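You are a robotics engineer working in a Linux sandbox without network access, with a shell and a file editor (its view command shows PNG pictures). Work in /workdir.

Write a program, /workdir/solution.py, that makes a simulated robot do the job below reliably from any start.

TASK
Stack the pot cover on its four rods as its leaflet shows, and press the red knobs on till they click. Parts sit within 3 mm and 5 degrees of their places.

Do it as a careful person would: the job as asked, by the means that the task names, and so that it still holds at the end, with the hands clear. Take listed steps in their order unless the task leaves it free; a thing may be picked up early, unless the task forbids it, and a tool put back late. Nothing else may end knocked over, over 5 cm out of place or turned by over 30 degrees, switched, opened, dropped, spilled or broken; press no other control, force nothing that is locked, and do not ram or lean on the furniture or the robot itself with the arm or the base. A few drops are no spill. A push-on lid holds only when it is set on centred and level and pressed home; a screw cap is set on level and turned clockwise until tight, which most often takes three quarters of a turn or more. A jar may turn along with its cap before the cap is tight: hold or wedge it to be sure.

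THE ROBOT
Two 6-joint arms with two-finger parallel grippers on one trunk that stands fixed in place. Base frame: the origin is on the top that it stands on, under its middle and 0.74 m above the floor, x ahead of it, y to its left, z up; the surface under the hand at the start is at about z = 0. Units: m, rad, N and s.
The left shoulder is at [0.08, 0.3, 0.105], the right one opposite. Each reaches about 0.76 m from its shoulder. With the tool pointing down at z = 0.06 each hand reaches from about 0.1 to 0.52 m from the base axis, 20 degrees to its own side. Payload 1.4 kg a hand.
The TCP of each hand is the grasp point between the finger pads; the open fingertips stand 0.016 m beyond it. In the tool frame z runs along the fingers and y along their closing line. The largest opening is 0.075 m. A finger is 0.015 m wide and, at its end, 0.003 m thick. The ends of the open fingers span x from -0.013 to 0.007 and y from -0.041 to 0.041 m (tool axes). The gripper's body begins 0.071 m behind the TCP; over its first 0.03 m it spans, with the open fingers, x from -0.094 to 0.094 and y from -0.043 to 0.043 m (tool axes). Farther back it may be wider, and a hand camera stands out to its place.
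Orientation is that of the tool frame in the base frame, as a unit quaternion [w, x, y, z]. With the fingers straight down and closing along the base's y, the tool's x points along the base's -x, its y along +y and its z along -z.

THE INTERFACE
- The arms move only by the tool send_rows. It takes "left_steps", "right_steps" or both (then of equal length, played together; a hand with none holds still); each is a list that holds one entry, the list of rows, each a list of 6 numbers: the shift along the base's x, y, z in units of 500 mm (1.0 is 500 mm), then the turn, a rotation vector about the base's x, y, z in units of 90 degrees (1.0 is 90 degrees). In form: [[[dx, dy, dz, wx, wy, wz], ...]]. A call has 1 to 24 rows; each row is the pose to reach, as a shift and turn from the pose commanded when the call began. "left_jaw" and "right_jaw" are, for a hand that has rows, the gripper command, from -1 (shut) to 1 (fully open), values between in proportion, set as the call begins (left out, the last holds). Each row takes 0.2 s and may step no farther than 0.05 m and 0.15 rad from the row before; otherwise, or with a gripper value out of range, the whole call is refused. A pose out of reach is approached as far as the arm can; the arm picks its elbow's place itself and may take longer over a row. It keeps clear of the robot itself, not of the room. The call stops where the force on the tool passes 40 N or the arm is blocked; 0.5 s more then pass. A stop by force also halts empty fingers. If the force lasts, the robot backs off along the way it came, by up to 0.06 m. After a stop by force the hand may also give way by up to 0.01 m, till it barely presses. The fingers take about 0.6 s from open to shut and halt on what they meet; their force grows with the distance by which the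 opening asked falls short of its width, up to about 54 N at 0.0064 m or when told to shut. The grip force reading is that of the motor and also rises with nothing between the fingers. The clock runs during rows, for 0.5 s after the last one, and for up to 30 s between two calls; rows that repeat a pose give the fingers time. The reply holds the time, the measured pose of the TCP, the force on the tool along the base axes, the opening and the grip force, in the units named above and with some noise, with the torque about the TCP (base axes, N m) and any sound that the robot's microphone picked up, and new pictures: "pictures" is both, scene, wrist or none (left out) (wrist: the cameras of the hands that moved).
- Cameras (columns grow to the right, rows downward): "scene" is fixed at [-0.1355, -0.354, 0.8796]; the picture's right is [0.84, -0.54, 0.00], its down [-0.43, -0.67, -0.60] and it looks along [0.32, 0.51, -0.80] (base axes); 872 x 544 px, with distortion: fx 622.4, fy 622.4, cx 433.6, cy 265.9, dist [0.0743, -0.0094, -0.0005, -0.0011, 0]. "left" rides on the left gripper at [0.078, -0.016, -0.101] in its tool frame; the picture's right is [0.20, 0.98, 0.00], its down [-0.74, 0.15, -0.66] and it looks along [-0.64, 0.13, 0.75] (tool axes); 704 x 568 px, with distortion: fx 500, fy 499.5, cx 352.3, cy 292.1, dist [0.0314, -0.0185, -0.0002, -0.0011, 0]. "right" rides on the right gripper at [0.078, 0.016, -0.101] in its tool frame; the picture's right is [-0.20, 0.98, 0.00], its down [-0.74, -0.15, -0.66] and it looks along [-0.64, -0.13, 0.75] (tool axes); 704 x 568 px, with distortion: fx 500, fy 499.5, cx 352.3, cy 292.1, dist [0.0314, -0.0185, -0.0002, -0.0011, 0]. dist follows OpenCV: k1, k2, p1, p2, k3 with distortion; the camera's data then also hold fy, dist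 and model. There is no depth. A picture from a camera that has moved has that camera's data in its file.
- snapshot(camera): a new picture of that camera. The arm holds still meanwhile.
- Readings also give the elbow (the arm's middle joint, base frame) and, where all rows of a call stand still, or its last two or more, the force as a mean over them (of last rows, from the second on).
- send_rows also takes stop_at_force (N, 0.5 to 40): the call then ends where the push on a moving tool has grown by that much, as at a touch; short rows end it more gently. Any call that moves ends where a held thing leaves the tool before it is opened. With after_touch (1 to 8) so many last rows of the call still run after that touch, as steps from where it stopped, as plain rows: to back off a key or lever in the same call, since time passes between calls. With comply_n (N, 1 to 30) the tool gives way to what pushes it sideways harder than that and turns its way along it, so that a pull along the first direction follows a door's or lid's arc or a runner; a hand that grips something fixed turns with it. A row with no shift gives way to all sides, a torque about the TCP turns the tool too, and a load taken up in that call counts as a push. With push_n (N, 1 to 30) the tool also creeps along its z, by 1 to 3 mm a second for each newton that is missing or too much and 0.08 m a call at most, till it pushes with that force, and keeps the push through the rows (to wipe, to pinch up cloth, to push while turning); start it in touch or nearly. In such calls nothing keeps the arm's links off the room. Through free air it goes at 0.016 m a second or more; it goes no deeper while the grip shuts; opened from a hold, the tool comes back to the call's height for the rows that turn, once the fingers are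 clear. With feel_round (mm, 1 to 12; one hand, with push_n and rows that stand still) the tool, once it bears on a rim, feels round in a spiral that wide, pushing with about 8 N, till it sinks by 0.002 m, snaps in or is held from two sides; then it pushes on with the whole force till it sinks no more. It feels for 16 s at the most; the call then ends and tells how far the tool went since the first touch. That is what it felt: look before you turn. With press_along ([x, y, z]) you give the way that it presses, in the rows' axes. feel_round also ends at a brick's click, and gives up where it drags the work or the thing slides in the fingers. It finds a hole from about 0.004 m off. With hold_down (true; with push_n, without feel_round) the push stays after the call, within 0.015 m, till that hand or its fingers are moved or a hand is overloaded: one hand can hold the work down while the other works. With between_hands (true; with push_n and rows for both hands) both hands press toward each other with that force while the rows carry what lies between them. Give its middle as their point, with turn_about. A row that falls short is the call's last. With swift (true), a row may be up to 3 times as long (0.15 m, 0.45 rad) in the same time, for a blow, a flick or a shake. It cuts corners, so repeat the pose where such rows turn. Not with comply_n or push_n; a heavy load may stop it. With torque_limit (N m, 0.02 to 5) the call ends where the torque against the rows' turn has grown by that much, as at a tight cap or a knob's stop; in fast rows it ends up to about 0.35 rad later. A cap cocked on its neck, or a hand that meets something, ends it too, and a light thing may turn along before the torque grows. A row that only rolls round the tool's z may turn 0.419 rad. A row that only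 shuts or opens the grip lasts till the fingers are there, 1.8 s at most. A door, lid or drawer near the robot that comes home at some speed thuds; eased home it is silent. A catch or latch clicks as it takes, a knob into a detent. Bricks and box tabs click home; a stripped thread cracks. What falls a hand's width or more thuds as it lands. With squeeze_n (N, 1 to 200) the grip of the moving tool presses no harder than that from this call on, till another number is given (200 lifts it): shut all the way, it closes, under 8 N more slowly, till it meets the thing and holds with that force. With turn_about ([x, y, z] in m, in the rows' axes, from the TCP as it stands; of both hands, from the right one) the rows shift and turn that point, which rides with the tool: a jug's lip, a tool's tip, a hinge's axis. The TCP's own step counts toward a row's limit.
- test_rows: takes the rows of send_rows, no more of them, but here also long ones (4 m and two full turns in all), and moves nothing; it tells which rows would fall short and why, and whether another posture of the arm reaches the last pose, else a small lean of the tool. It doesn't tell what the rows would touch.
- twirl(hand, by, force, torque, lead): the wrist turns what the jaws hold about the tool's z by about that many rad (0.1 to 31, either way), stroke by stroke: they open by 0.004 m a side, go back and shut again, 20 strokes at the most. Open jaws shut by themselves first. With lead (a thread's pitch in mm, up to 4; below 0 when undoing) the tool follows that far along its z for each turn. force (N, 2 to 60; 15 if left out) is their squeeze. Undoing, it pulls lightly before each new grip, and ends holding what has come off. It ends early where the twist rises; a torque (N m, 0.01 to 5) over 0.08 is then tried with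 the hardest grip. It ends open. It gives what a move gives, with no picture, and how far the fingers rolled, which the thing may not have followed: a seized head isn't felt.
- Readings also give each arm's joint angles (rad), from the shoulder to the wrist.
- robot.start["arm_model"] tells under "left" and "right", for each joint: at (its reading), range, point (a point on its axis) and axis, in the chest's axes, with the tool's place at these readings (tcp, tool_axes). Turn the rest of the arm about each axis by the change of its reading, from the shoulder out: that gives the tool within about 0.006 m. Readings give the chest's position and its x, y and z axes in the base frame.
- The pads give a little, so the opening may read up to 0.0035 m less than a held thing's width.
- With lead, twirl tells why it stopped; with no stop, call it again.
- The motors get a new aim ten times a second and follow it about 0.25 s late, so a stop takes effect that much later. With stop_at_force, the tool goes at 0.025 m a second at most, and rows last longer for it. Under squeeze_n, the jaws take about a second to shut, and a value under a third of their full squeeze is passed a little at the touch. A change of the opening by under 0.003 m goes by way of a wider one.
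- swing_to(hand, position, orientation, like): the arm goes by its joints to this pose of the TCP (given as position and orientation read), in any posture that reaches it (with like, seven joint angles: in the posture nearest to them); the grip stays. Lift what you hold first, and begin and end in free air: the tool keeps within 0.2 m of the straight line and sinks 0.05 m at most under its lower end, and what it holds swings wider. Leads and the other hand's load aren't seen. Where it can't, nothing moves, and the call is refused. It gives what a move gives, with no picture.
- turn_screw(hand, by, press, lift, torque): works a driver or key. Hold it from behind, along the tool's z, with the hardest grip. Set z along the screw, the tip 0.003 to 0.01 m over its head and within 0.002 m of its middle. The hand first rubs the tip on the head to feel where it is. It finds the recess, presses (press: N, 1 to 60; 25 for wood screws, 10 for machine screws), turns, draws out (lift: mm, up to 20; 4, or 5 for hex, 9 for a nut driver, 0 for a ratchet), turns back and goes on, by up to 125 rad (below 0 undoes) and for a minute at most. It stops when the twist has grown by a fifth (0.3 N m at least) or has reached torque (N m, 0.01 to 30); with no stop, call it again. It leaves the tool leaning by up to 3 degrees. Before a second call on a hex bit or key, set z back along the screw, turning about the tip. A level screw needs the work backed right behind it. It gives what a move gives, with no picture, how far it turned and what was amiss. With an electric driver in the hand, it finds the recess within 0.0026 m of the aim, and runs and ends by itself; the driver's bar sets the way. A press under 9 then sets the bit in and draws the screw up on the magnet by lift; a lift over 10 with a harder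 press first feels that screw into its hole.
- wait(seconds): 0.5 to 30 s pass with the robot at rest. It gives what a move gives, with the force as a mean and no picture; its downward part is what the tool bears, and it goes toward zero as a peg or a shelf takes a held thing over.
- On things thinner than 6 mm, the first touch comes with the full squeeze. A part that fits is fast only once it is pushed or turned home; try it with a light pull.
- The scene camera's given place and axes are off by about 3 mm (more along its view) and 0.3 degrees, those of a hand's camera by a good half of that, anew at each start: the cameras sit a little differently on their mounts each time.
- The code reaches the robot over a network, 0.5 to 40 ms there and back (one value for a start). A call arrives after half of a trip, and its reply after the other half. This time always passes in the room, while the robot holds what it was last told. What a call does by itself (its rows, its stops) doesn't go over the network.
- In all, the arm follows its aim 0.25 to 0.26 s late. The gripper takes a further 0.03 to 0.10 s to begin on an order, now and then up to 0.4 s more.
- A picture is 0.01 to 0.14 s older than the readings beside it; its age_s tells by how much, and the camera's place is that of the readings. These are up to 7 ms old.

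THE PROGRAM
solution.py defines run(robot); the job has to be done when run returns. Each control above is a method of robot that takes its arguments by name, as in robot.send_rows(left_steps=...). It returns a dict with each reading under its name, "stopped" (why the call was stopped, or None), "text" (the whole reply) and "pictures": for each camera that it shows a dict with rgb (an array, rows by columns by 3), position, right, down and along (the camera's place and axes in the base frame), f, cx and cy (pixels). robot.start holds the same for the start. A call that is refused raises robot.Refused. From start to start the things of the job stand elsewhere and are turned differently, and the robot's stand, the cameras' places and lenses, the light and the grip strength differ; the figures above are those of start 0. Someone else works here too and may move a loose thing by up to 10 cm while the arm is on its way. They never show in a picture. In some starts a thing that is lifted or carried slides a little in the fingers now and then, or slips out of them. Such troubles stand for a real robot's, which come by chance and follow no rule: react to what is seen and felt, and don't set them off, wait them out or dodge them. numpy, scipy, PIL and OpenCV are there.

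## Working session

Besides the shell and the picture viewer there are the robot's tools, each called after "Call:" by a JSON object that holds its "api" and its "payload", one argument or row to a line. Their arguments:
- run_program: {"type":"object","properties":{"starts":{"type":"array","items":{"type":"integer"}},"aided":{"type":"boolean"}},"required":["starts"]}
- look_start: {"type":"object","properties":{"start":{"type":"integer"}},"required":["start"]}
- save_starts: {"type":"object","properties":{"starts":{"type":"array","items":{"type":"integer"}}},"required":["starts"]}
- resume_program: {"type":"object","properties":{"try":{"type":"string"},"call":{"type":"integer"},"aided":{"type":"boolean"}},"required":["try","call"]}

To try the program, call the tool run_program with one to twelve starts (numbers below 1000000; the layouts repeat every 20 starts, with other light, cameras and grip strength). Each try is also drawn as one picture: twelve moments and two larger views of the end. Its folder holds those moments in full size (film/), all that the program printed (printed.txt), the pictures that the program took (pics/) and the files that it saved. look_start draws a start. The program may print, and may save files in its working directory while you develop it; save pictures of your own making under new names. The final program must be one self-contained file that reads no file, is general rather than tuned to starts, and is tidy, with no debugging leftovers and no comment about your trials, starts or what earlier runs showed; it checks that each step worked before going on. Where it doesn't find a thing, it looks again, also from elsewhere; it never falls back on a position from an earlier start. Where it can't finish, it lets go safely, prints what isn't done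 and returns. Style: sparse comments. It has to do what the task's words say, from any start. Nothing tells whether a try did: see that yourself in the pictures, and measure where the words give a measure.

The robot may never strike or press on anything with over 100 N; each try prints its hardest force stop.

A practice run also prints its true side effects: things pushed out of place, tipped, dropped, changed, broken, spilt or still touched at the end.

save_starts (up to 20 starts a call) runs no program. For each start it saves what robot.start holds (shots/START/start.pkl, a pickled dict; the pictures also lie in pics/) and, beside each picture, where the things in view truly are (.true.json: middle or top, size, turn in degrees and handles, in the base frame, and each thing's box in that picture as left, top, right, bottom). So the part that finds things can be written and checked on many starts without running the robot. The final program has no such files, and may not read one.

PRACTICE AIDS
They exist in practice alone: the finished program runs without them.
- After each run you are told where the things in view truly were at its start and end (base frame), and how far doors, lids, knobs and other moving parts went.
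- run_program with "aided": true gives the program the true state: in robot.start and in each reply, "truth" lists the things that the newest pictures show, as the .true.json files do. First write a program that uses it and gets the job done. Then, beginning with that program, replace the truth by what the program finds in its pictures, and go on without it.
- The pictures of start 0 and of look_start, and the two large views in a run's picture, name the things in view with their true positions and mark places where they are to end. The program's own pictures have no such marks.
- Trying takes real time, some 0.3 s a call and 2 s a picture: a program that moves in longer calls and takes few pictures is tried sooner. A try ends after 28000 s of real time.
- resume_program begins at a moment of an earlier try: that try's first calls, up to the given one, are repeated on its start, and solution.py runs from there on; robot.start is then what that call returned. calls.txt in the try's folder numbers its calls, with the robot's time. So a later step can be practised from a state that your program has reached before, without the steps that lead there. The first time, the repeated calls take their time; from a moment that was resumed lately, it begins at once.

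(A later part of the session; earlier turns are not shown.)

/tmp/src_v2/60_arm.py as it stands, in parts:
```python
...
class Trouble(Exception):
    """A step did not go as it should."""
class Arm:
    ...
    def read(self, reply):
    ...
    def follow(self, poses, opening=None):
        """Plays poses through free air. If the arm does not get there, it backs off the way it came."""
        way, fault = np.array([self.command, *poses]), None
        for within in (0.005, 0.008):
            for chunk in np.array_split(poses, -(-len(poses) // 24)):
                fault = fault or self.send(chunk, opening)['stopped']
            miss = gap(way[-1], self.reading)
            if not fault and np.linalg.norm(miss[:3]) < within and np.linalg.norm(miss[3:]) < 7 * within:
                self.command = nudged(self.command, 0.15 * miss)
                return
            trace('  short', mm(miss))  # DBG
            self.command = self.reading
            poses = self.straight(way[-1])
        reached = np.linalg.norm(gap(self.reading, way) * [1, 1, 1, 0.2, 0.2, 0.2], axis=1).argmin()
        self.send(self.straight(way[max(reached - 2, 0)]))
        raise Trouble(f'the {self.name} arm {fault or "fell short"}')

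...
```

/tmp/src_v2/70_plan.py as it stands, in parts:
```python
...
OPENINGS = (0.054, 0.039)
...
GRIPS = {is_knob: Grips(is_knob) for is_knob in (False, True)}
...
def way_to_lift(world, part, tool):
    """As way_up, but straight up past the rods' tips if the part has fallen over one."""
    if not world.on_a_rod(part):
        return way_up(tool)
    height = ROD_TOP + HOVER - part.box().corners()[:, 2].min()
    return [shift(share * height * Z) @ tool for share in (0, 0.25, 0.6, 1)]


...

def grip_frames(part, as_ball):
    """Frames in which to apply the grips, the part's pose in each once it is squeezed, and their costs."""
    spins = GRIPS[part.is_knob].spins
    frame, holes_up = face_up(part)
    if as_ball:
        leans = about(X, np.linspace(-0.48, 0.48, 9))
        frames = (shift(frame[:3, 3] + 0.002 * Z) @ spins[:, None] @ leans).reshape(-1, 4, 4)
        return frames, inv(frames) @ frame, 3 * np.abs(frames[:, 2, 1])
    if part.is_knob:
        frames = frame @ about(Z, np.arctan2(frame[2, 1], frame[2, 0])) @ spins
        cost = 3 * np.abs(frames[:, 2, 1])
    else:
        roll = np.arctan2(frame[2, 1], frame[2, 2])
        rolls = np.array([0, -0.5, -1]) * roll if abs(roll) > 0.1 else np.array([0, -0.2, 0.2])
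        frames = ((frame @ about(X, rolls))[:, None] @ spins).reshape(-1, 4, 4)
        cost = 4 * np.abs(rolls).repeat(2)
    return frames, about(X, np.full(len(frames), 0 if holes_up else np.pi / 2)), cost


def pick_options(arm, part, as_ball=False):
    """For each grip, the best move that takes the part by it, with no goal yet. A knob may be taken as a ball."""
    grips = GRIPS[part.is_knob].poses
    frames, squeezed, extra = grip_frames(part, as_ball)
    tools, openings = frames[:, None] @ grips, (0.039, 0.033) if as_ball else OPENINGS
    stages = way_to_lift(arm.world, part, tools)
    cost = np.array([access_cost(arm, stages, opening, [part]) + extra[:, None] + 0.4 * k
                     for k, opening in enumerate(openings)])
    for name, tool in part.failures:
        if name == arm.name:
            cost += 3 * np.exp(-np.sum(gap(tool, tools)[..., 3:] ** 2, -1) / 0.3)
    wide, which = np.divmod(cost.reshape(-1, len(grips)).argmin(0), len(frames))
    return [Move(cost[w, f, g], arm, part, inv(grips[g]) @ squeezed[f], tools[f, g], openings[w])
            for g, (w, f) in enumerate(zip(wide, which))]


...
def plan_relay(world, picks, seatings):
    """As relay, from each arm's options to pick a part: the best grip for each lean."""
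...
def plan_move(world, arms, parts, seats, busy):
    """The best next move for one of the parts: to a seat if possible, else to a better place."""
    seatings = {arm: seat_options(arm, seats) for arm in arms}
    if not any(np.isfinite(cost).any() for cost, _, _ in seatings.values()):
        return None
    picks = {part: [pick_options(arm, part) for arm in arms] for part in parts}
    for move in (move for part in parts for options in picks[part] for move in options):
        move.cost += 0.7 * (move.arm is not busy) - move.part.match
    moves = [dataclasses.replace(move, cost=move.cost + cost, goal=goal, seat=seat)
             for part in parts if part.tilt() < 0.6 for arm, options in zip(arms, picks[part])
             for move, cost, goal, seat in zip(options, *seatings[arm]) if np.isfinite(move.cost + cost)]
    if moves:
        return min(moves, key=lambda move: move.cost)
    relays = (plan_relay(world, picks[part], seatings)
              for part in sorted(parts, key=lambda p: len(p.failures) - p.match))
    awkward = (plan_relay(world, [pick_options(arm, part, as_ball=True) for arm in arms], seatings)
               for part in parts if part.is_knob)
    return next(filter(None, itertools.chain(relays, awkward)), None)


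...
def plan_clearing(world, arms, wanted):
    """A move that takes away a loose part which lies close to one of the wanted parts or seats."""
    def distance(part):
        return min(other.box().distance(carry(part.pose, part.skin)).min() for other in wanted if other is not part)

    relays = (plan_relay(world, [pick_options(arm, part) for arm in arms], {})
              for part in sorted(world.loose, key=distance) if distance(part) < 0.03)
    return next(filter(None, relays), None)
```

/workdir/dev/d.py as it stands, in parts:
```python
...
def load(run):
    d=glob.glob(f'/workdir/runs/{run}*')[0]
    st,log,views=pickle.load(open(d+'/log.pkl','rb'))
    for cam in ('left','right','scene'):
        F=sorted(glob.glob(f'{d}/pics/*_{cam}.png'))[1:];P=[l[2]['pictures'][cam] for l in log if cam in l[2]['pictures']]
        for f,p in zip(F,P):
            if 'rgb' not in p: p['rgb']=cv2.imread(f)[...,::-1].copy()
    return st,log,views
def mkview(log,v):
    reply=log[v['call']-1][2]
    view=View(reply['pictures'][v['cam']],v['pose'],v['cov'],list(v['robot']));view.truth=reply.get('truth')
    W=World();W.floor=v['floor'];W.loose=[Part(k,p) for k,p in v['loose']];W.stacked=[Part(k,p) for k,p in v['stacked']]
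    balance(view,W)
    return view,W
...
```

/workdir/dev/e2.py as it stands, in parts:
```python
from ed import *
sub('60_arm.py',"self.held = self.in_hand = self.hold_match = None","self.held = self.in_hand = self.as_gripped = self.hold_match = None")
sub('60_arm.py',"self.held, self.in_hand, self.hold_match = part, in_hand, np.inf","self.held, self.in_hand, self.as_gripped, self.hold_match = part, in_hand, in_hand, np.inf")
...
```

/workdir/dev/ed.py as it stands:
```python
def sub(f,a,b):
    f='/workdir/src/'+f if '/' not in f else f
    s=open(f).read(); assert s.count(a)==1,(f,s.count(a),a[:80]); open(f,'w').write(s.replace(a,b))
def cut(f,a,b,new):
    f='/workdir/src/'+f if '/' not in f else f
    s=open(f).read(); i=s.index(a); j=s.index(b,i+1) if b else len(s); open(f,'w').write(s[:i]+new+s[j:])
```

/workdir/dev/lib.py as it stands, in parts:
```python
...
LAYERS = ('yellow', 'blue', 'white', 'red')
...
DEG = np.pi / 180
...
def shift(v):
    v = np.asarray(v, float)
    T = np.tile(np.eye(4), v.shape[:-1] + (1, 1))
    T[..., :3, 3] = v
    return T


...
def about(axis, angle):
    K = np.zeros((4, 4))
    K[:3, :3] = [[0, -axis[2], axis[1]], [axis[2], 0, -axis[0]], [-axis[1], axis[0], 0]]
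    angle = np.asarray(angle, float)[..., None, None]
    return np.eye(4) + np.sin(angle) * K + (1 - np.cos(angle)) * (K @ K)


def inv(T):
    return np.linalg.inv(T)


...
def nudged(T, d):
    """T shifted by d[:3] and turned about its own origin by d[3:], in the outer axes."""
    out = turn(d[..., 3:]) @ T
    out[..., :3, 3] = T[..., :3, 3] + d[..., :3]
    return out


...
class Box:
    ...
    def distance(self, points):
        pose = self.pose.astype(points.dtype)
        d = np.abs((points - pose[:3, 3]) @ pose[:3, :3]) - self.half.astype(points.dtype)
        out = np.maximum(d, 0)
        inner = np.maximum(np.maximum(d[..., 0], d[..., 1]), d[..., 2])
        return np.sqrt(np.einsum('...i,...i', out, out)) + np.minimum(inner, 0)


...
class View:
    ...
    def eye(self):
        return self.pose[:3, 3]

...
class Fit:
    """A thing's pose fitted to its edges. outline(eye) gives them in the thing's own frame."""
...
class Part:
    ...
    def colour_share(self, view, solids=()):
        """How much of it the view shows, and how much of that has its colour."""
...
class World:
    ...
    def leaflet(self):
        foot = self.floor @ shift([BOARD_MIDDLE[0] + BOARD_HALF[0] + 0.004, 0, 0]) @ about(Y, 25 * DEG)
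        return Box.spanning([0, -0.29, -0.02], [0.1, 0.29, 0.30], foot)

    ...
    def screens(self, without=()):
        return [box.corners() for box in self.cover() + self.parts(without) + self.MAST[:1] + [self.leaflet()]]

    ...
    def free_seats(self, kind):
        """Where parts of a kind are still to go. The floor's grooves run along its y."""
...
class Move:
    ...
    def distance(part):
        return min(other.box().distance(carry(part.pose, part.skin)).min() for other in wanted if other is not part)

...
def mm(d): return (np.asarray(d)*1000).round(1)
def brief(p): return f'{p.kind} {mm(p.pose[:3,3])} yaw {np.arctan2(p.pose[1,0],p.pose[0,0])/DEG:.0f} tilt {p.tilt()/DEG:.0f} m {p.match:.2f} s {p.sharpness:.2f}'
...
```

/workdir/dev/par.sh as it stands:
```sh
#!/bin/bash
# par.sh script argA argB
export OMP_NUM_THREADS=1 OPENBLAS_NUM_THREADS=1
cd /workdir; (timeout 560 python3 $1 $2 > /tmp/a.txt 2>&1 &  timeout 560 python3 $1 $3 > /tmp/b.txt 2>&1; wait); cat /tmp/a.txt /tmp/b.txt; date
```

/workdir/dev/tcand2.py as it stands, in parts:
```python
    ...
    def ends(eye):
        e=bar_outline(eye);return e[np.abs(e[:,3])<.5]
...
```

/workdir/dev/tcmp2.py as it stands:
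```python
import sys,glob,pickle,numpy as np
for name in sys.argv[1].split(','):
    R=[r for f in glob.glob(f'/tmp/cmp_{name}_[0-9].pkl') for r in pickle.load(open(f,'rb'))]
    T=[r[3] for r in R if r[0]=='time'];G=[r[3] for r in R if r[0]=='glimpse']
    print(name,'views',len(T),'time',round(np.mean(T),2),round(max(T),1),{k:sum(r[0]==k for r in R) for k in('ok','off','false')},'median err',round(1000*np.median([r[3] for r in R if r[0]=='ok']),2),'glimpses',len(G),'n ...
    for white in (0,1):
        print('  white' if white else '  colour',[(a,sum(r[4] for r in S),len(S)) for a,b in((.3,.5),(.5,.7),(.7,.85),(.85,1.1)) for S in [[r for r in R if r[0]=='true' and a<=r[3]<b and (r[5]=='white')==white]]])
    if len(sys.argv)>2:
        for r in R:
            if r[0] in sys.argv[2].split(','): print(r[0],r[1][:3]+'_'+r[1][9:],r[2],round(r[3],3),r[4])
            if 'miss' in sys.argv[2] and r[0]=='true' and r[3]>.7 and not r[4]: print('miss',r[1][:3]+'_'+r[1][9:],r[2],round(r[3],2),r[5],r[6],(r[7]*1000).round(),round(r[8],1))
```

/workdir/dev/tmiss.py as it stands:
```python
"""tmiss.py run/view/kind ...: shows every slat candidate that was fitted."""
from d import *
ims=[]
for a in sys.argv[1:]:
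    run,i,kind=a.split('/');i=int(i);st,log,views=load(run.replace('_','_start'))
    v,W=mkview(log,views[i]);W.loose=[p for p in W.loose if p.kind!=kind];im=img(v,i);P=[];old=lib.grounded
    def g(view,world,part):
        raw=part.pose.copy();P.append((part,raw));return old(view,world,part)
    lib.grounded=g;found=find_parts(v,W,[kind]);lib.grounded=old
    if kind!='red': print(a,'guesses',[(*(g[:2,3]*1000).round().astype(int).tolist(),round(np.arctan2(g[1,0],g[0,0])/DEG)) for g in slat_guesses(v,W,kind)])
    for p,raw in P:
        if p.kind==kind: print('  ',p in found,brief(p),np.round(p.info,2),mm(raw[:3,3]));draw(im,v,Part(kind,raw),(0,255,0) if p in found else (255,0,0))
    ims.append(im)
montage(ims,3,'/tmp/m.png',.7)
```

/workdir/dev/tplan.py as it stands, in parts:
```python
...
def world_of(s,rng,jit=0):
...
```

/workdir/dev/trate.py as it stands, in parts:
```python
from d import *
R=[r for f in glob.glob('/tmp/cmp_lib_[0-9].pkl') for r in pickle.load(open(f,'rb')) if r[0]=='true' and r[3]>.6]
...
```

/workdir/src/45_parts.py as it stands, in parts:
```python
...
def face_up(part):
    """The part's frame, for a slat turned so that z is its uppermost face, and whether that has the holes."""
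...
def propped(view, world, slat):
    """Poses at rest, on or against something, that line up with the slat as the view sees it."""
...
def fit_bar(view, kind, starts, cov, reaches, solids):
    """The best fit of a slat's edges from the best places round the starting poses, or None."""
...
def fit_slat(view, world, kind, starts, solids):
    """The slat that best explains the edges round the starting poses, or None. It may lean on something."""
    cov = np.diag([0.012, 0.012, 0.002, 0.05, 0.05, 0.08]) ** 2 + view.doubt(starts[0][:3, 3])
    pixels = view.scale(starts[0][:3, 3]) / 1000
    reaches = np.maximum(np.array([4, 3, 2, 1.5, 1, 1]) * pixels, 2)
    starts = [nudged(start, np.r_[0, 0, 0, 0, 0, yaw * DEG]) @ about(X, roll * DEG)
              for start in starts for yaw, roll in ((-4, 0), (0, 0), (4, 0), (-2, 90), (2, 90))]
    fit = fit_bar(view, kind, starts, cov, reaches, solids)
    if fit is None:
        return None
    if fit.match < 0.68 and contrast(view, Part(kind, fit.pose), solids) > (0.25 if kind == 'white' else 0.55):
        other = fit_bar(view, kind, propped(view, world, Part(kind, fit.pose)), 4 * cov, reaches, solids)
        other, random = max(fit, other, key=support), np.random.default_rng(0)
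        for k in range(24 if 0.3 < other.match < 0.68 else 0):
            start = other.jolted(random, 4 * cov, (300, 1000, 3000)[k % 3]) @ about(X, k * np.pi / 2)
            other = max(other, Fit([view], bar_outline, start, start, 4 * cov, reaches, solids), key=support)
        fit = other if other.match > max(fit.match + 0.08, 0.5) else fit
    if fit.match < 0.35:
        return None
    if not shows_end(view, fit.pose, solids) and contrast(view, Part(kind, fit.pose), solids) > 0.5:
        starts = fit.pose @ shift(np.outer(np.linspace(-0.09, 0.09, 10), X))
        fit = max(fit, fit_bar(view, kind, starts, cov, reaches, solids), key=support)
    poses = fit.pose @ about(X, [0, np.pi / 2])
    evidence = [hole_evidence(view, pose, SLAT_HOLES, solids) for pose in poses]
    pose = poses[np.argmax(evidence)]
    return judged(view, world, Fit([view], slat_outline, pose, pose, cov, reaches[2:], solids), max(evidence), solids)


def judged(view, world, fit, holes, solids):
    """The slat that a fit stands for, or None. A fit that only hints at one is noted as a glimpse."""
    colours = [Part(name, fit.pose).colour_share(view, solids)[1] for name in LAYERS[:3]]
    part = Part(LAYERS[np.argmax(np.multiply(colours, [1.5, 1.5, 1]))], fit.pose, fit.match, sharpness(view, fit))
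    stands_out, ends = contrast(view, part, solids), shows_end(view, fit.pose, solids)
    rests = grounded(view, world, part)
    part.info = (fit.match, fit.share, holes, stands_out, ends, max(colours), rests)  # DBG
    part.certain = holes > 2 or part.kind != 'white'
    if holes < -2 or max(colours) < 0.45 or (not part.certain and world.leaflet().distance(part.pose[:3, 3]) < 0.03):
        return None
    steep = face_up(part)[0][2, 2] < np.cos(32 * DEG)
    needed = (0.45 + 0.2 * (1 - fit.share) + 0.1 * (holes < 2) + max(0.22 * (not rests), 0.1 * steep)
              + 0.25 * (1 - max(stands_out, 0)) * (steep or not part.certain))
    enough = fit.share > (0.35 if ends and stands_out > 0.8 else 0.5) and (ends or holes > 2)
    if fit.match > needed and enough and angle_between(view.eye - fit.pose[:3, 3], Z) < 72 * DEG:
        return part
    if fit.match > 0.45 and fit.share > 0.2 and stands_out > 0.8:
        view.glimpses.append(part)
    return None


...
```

```bash
cd /workdir && cat > dev/tcol.py <<'E'
from d import *
k=int(sys.argv[1]);runs=sorted(os.path.basename(r) for r in glob.glob('/workdir/runs/0*') if int(os.path.basename(r)[:3])>=11)[k::2]
for run in runs:
    try: st,log,views=load(run+'/'[:0])
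    except Exception as e: continue
    out={c:[] for c in LAYERS[:3]}
    for i,d in enumerate(views):
        if d['held'] or len(d['stacked'])>=6: continue
        try: v,W=mkview(log,d)
        except Exception: continue
        solids=W.screens(W.loose)
        for p in W.loose:
            if p.is_knob: continue
            sh,c=p.colour_share(v,solids)
            if sh>.5 and c<.8:
                f=Fit([v],slat_outline,p.pose,p.pose,1e-6*np.eye(6),(3,2,2),solids)
                if f.match>.55: out[p.kind].append((i,round(float(c),2),round(float(Part('white',p.pose).colour_share(v,solids)[1]),2),round(float(p.colour_share(v,W.screens([p]))[1]),2)))
    if any(out.values()): print(run,{a:b for a,b in out.items() if b},flush=True)
E
sed -i 's/^from d import \*/from d import *\nimport os/' dev/tcol.py; bash dev/par.sh dev/tcol.py 0 1
```

```text
011_start30 {'yellow': [(0, 0.75, 0.27, 0.75), (7, 0.71, 0.24, 0.71)]}
011_start37 {'white': [(42, 0.8, 0.8, 0.8)]}
012_start21 {'white': [(23, 0.68, 0.68, 0.0)]}
014_start32 {'blue': [(1, 0.65, 0.18, 0.65), (2, 0.69, 0.16, 0.69)]}
017_start210 {'yellow': [(7, 0.66, 0.17, 0.66)], 'white': [(93, 0.69, 0.69, 0.69)]}
018_start61 {'white': [(17, 0.79, 0.79, 0.94), (18, 0.79, 0.79, 0.84), (19, 0.63, 0.63, 0.86)]}
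018_start66 {'white': [(40, 0.63, 0.63, 0.63), (54, 0.76, 0.76, 0.76)]}
018_start69 {'white': [(17, 0.42, 0.42, 0.42), (39, 0.6, 0.6, 0.6)]}
019_start73 {'blue': [(27, 0.67, 0.06, 0.67), (39, 0.76, 0.03, 0.76)]}
019_start77 {'white': [(34, 0.78, 0.78, 0.78), (51, 0.74, 0.74, 0.74), (53, 0.54, 0.54, 0.54), (76, 0.76, 0.76, 0.76), (89, 0.7, 0.7, 0.7)]}
020_start88 {'white': [(7, 0.76, 0.76, 0.76), (18, 0.79, 0.79, 0.79), (33, 0.73, 0.73, 0.73), (44, 0.39, 0.39, 0.39)]}
011_start34 {'yellow': [(3, 0.78, 0.31, 0.78)], 'white': [(33, 0.67, 0.67, 0.67)]}
012_start34 {'white': [(32, 0.7, 0.7, 0.7)]}
014_start39 {'blue': [(10, 0.77, 0.22, 0.99)]}
014_start48 {'white': [(7, 0.45, 0.45, 0.45), (8, 0.34, 0.34, 0.34), (34, 0.78, 0.78, 0.78)]}
015_start43 {'white': [(14, 0.75, 0.75, 0.75)]}
015_start48 {'white': [(0, 0.56, 0.56, 0.56)]}
017_start206 {'white': [(25, 0.78, 0.78, 0.78)]}
018_start210 {'yellow': [(7, 0.71, 0.16, 0.71)], 'white': [(0, 0.76, 0.76, 0.76), (21, 0.78, 0.78, 0.78), (58, 0.72, 0.72, 0.72)]}
018_start62 {'blue': [(22, 0.63, 0.0, 0.63), (29, 0.59, 0.02, 0.59), (30, 0.77, 0.03, 0.77), (37, 0.75, 0.05, 0.75), (43, 0.6, 0.01, 0.6), (50, 0.6, 0.01, 0.6), (51, 0.77, 0.05, 0.77), (57, 0.61, 0.04, 0.61), (64, 0.57, 0.01, 0.57), (65, 0.78, 0.04, 0.78), (71, 0.6, 0.01, 0.6), (78, 0.63, 0.04, 0.63), (85, 0.65, 0.03, 0.65), (92, 0.62, 0.01, 0.62)], 'white': [(11, 0.75, 0.75, 0.75)]}
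018_start68 {'blue': [(32, 0.69, 0.02, 0.69)], 'white': [(3, 0.8, 0.8, 0.8), (5, 0.78, 0.78, 0.78), (32, 0.71, 0.71, 0.71), (32, 0.8, 0.8, 0.8), (34, 0.52, 0.52, 0.52)]}
019_start70 {'blue': [(11, 0.74, 0.02, 0.92)], 'white': [(11, 0.79, 0.79, 0.79), (25, 0.72, 0.72, 0.72)]}
019_start78 {'yellow': [(2, 0.69, 0.16, 0.69)]}
020_start73 {'white': [(27, 0.63, 0.63, 0.96)]}
020_start78 {'yellow': [(2, 0.69, 0.18, 0.69)]}
020_start81 {'blue': [(42, 0.62, 0.36, 0.0)]}
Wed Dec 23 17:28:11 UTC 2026
```

```bash
cd /workdir/dev && python3 - <<'E'
from ed import *
sub('45_parts.py',"LAYERS[np.argmax(np.multiply(colours, [1.5, 1.5, 1]))]","LAYERS[np.argmax(colours)]")
sub('45_parts.py',"""    if holes < -2 or max(colours) < 0.45 or (not part.certain and world.leaflet().distance(part.pose[:3, 3]) < 0.03):
""","""    mixed = max(colours) < max(0.45, 2 * np.median(colours))
    if holes < -2 or mixed or (not part.certain and world.leaflet().distance(part.pose[:3, 3]) < 0.03):
""")
sub('45_parts.py',"""    starts = [nudged(start, np.r_[0, 0, 0, 0, 0, yaw * DEG]) @ about(X, roll * DEG)
              for start in starts for yaw, roll in ((-4, 0), (0, 0), (4, 0), (-2, 90), (2, 90))]
    fit = fit_bar(view, kind, starts, cov, reaches, solids)
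""","""    flat = [nudged(start, np.r_[0, 0, 0, 0, 0, yaw * DEG]) @ about(X, roll * DEG)
            for start in starts for yaw, roll in ((-4, 0), (0, 0), (4, 0), (-2, 90), (2, 90))]
    fit = fit_bar(view, kind, flat, cov, reaches, solids)
""")
sub('45_parts.py',"""        other = fit_bar(view, kind, propped(view, world, Part(kind, fit.pose)), 4 * cov, reaches, solids)
        other, random = max(fit, other, key=support), np.random.default_rng(0)
""","""        others = [fit_bar(view, kind, propped(view, world, Part(kind, pose)), 4 * cov, reaches, solids)
                  for pose in (fit.pose, starts[0])]
        other, random = max(fit, *others, key=support), np.random.default_rng(0)
""")
E
cd .. && python3 dev/build.py && cd dev && time python3 tmiss.py 020_81/38/blue 020_81/39/blue 020_81/41/blue 020_81/42/blue 020_81/44/blue 020_81/46/blue; cd ..; bash dev/par.sh dev/tcmp.py lib:0/2 lib:1/2; python3 dev/tcmp2.py libc,lib false,off
```

```text
020_81/38/blue guesses [(288, 0, 54), (340, -260, 0), (316, 80, 90), (264, -80, 90)]
   True blue [288.9   5.9  27.3] yaw 54 tilt 0 m 0.68 s 0.50 [0.68 0.95 4.3  1.   1.   1.   1.  ] [288.9   5.9  27.3]
020_81/39/blue guesses [(344, 88, 54), (296, 24, 54), (192, -40, 18), (272, -84, 108)]
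   False blue [268.2  30.3  26.9] yaw 85 tilt 0 m 0.53 s 1.47 [ 0.53  0.9  -0.77  0.48  1.    0.48  1.  ] [268.2  30.3  27.4]
   False blue [315.2  50.8  32.2] yaw 54 tilt 66 m 0.42 s 1.58 [0.42 1.   0.   1.   0.   1.   1.  ] [313.7  49.8  34.9]
   True blue [270.4  18.6  57.3] yaw 55 tilt 0 m 0.56 s 1.94 [ 0.56  1.   17.42  0.98  0.    0.98  1.  ] [270.9  19.   55.8]
020_81/41/blue guesses [(300, 72, 54), (272, 32, 54), (240, -32, 78), (200, 24, 174)]
   True blue [269.1  18.2  57. ] yaw 55 tilt 0 m 0.83 s 1.97 [ 0.83  1.   20.    0.98  1.    0.98  1.  ] [269.1  18.2  57.5]
   False blue [269.1  18.2  57. ] yaw 55 tilt 0 m 0.83 s 1.97 [ 0.83  1.   20.    0.98  1.    0.98  1.  ] [269.1  18.2  57.5]
020_81/42/blue guesses [(244, 24, 54), (220, -48, 90), (176, -20, 12), (328, 168, 84)]
   False blue [268.1  30.4  27.3] yaw 85 tilt 0 m 0.65 s 1.59 [ 0.65  0.93 20.    0.63  1.    0.63  1.  ] [268.2  30.2  27.6]
   True blue [269.1  18.3  57. ] yaw 55 tilt 0 m 0.78 s 1.09 [0.78 0.72 0.   0.99 1.   0.99 1.  ] [269.1  18.3  57.5]
   False blue [258.7 -55.9  93.7] yaw 151 tilt 62 m 0.52 s 2.23 [0.52 0.87 0.   0.55 1.   0.55 0.  ] [258.7 -55.9  93.7]
020_81/44/blue guesses [(292, 4, 66), (260, -64, 66), (308, 64, 90), (308, -396, 114)]
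   True blue [278.7  30.9  27. ] yaw 89 tilt 0 m 0.60 s 1.86 [0.6  1.   8.24 0.5  1.   0.5  1.  ] [278.7  31.2  27.8]
   False blue [275.1  28.   56. ] yaw 63 tilt 90 m 0.50 s 1.98 [0.5  1.   9.43 0.89 0.   0.89 1.  ] [275.1  28.6  59. ]
   True blue [275.4  26.5  56.3] yaw 62 tilt 90 m 0.66 s 1.95 [ 0.66  1.   14.52  0.89  1.    0.89  1.  ] [275.4  26.5  56.3]
020_81/46/blue guesses [(300, -16, 90), (292, -84, 78), (296, 84, 78), (240, -404, 78)]
   False blue [293.9  12.7  43. ] yaw 96 tilt 89 m 0.56 s 1.83 [0.56 1.   0.   1.   1.   1.   0.  ] [293.9  12.7  43. ]
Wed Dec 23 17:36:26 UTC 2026
libc views 294 time 2.09 6.0 {'ok': 286, 'off': 3, 'false': 3} median err 1.1 glimpses 65 near 55
  colour [(0.3, 4, 52), (0.5, 40, 60), (0.7, 51, 59), (0.85, 76, 78)]
  white [(0.3, 4, 54), (0.5, 19, 55), (0.7, 31, 40), (0.85, 63, 65)]
off 015_53 41 0.012 blue [324.3 -87.6  71.6] yaw -1 tilt 90 m 0.87 s 0.31 [0.87 0.37 0.   1.   1.   1.   1.  ]
false 012_23 13 0.068 blue [356.2 177.4  41.4] yaw 75 tilt 22 m 0.65 s 0.30 [0.65 0.57 0.   1.   1.   1.   1.  ]
false 012_23 31 0.117 white [ 471.  -178.3   32.4] yaw 90 tilt 31 m 0.68 s 1.10 [0.68 0.88 0.   1.   1.   0.82 1.  ]
false 014_35 9 0.062 blue [412.7 514.9  28.3] yaw 86 tilt 6 m 0.80 s 0.22 [0.8  0.63 0.   1.   1.   1.   1.  ]
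off 014_38 0 0.028 yellow [362.8 181.   26. ] yaw -0 tilt 90 m 0.92 s 0.18 [0.92 0.38 0.   0.85 1.   0.85 1.  ]
off 014_38 13 0.039 white [ 306.8 -455.2   15.9] yaw 15 tilt 4 m 0.83 s 0.41 [0.83 0.72 3.26 1.   1.   1.   1.  ]
lib views 294 time 2.81 10.3 {'ok': 287, 'off': 3, 'false': 2} median err 1.11 glimpses 75 near 63
  colour [(0.3, 5, 52), (0.5, 41, 60), (0.7, 49, 59), (0.85, 77, 78)]
  white [(0.3, 4, 54), (0.5, 19, 55), (0.7, 31, 40), (0.85, 63, 65)]
off 014_38 0 0.028 yellow [362.8 181.   26. ] yaw -0 tilt 90 m 0.92 s 0.18 [0.92 0.38 0.   0.85 1.   0.85 1.  ]
off 014_38 13 0.039 white [ 306.8 -455.2   15.9] yaw 15 tilt 4 m 0.83 s 0.41 [0.83 0.72 3.26 1.   1.   1.   1.  ]
false 017_206 6 0.201 white [ 452.8 -331.8   58.8] yaw 154 tilt 80 m 0.65 s 1.08 [0.65 1.   0.   0.69 1.   1.   1.  ]
off 015_53 41 0.012 blue [324.3 -87.6  71.6] yaw -1 tilt 90 m 0.87 s 0.31 [0.87 0.37 0.   1.   1.   1.   1.  ]
false 012_23 14 0.083 white [479.8  14.1  59.4] yaw -3 tilt 70 m 0.75 s 0.30 [0.75 0.49 0.   1.   1.   1.   1.  ]
real	0m24.737s
user	0m24.805s
sys	0m0.164s
```

```bash
cd /workdir/dev && python3 - <<'E'
from ed import *
sub('45_parts.py',"max(0.45, 2 * np.median(colours))","max(0.45 if part.kind == 'white' else 0.55, 2 * np.median(colours))")
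cut('70_plan.py','def grip_frames(','    stages = way_to_lift(','''def grip_frames(part, cramped):
    """Frames in which to apply the grips, the part's pose in each once it is squeezed, and their costs.

    In a cramped place, a knob is taken like a ball, and a slat also by its very ends.
    """
    spins = GRIPS[part.is_knob].spins
    frame, holes_up = face_up(part)
    if part.is_knob and cramped:
        leans = about(X, np.linspace(-0.48, 0.48, 9))
        frames = (shift(frame[:3, 3] + 0.002 * Z) @ spins[:, None] @ leans).reshape(-1, 4, 4)
        return frames, inv(frames) @ frame, 3 * np.abs(frames[:, 2, 1])
    if part.is_knob:
        frames = frame @ about(Z, np.arctan2(frame[2, 1], frame[2, 0])) @ spins
        return frames, np.tile(np.eye(4), (len(frames), 1, 1)), 3 * np.abs(frames[:, 2, 1])
    roll = np.arctan2(frame[2, 1], frame[2, 2])
    rolls = np.array([0, -0.5, -1]) * roll if abs(roll) > 0.1 else (0, -0.2, 0.2)
    roll, spin, slide = np.array(list(itertools.product(rolls, (0, np.pi), (-0.033, 0.033) if cramped else (0,)))).T
    slides = shift(np.outer(slide, X))
    frames = frame @ about(X, roll) @ about(Z, spin) @ slides
    return frames, inv(slides) @ about(X, 0 if holes_up else np.pi / 2), 4 * np.abs(roll)


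def pick_options(arm, part, cramped=False):
    """For each grip, the best move that takes the part by it, with no goal yet."""
    grips = GRIPS[part.is_knob].poses
    frames, squeezed, extra = grip_frames(part, cramped)
    tools, openings = frames[:, None] @ grips, (0.039, 0.033) if cramped else OPENINGS
''')
sub('70_plan.py',"""    awkward = (plan_relay(world, [pick_options(arm, part, as_ball=True) for arm in arms], seatings)
               for part in parts if part.is_knob)
    return next(filter(None, itertools.chain(relays, awkward)), None)
""","""    cramped = (plan_relay(world, [pick_options(arm, part, cramped=True) for arm in arms], seatings) for part in parts)
    return next(filter(None, itertools.chain(relays, cramped)), None)
""")
sub('70_plan.py',"""    relays = (plan_relay(world, [pick_options(arm, part) for arm in arms], {})
              for part in sorted(world.loose, key=distance) if distance(part) < 0.03)
""","""    relays = (plan_relay(world, [pick_options(arm, part, cramped) for arm in arms], {})
              for cramped in (False, True) for part in sorted(world.loose, key=distance) if distance(part) < 0.03)
""")
E
cd .. && python3 dev/build.py && cat > dev/tcramp.py <<'E'
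from tplan import *
rng=np.random.default_rng(0)
for along,gapw in ((0.02,0.033),(0.02,0.030),(0.005,0.030),(0.0,0.036),(0.04,0.030)):
    W,A=world_of(1,rng)
    W.stacked=W.free_seats('yellow')+W.free_seats('blue')[:1]
    W.stacked[-1]=min(W.free_seats('blue')+W.stacked[-1:],key=lambda p:p.pose[1,3])
    w=Part('white',shift([.2597,.029,.027])@about(Z,94*DEG));b=Part('blue',w.pose@shift([-along,-gapw,-.001])@about(Z,1*DEG)@about(X,np.pi/2))
    W.loose=[p for p in W.loose if p.kind=='red']+[w,b];seats=W.free_seats('blue');t0=time.time()
    m=plan_move(W,A,[b],seats,None) or plan_clearing(W,A,[b]+seats)
    print(along,gapw,mm(b.pose[:3,3]),m and (m.arm.name,m.part.kind,round(float(m.cost),1),mm(inv(m.in_hand)[:3,3]),m.opening,round(np.arctan2(m.in_hand[2,0],-m.in_hand[0,0])/DEG),brief(Part('blue',m.goal))),round(time.time()-t0,1))
E
python3 dev/tcramp.py
```

```text
0.02 0.033 [294.   11.4  26. ] ('left', 'blue', 6.5, array([67.6, 12.4,  0. ]), 0.033, 19, 'blue [460.  180.   31.8] yaw 15 tilt 28 m 0.00 s 0.00') 1.1
0.02 0.03 [291.   11.1  26. ] ('left', 'blue', 6.3, array([67.6, 12.4,  0. ]), 0.033, 19, 'blue [460.  180.   31.8] yaw 15 tilt 28 m 0.00 s 0.00') 1.1
0.005 0.03 [290.   26.1  26. ] None 1.9
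0.0 0.036 [295.6  31.5  26. ] ('right', 'blue', 4.1, array([-38.1,  12.9,   0. ]), 0.033, 14, 'blue [ 430.  -420.    32.3] yaw -60 tilt 34 m 0.00 s 0.00') 1.7
0.04 0.03 [292.4  -8.8  26. ] ('left', 'white', 11.9, array([-77.,   0.,   5.]), 0.039, 0, 'blue [250. 330.  15.] yaw -60 tilt 0 m 0.00 s 0.00') 1.7
```

```bash
cd /workdir/dev && python3 - <<'E'
from ed import *
sub('60_arm.py',"""raise Trouble(f'the {self.name} arm {fault or "fell short"}')""","""raise Trouble(f'a move of the {self.name} arm {fault or "fell short"}')""")
E
cd .. && python3 dev/build.py && python3 dev/build.py final && awk 'length>120' solution.py; grep -n "DBG\|trace(\|truth\|Rec\.\|keep_view\|brief(\|mm(\|open(\|\.info\b" solution.py; grep -n "#" solution.py; wc -l solution.py
python3 - <<'E'
import ast,re,collections,builtins
src=open('/workdir/solution.py').read();t=ast.parse(src)
words=collections.Counter(re.findall(r'[A-Za-z_]\w*',src))
names=set()
for n in ast.walk(t):
    if isinstance(n,(ast.FunctionDef,ast.ClassDef)): names.add(n.name)
    if isinstance(n,ast.Name) and isinstance(n.ctx,ast.Store): names.add(n.id)
    if isinstance(n,ast.Attribute) and isinstance(n.ctx,ast.Store): names.add(n.attr)
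    if isinstance(n,ast.arg): names.add(n.arg)
    if isinstance(n,ast.alias): names.add(n.asname or n.name)
print('once',[n for n in names if words[n]<2])
loads={n.attr for n in ast.walk(t) if isinstance(n,ast.Attribute) and isinstance(n.ctx,ast.Load)}
print('attr never read',{n.attr for n in ast.walk(t) if isinstance(n,ast.Attribute) and isinstance(n.ctx,ast.Store)}-loads)
print('undefined',{n.id for n in ast.walk(t) if isinstance(n,ast.Name)}-names-set(dir(builtins)))
for f in ast.walk(t):
    if isinstance(f,ast.FunctionDef):
        st={n.id for n in ast.walk(f) if isinstance(n,ast.Name) and isinstance(n.ctx,ast.Store)}|{a.arg for a in f.args.args}
        ld={n.id for n in ast.walk(f) if isinstance(n,ast.Name) and isinstance(n.ctx,ast.Load)}
        if st-ld-{'_'}: print(f.name,st-ld-{'_'})
E
```

```text
585:    doubt = view.focal[0] * np.sqrt(np.trace(cov[3:, 3:]) + np.trace(cov[:3, :3]) / depth ** 2)
860:    return fit.share ** 2 / (1000 / view.scale(middle) + 100 * np.sqrt(np.trace(view.doubt(middle)[:3, :3])))
40:# ---------------------------------------------------------------- geometry
140:# ---------------------------------------------------------------- kinematics
286:# ---------------------------------------------------------------- pictures and edge fitting
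485:# ---------------------------------------------------------------- the cover's floor
612:# ---------------------------------------------------------------- slats and knobs
1072:# ---------------------------------------------------------------- the robot's shape and the room
1080:# Sections through a finger: z, x from, x to, thickness.
1212:# ---------------------------------------------------------------- an arm
1540:            # A knob's size tells its distance poorly, so the grip is trusted unless the knob visibly moved.
1571:# ---------------------------------------------------------------- choosing grips
1723:        cost += 0.5 * (hole[:, 1] < -0.55 * hole[:, 2])  # The camera should see the near hole.
1816:        # The knob is laid down again where it can be gripped from its dome's side, and so be stood up.
1895:# ---------------------------------------------------------------- keeping track of the parts
2130:# ---------------------------------------------------------------- the job
2428 solution.py
once []
attr never read {'low'}
undefined {'trouble', 'refusal'}
way_to_seat {'self'}
bring_home {'self'}
```

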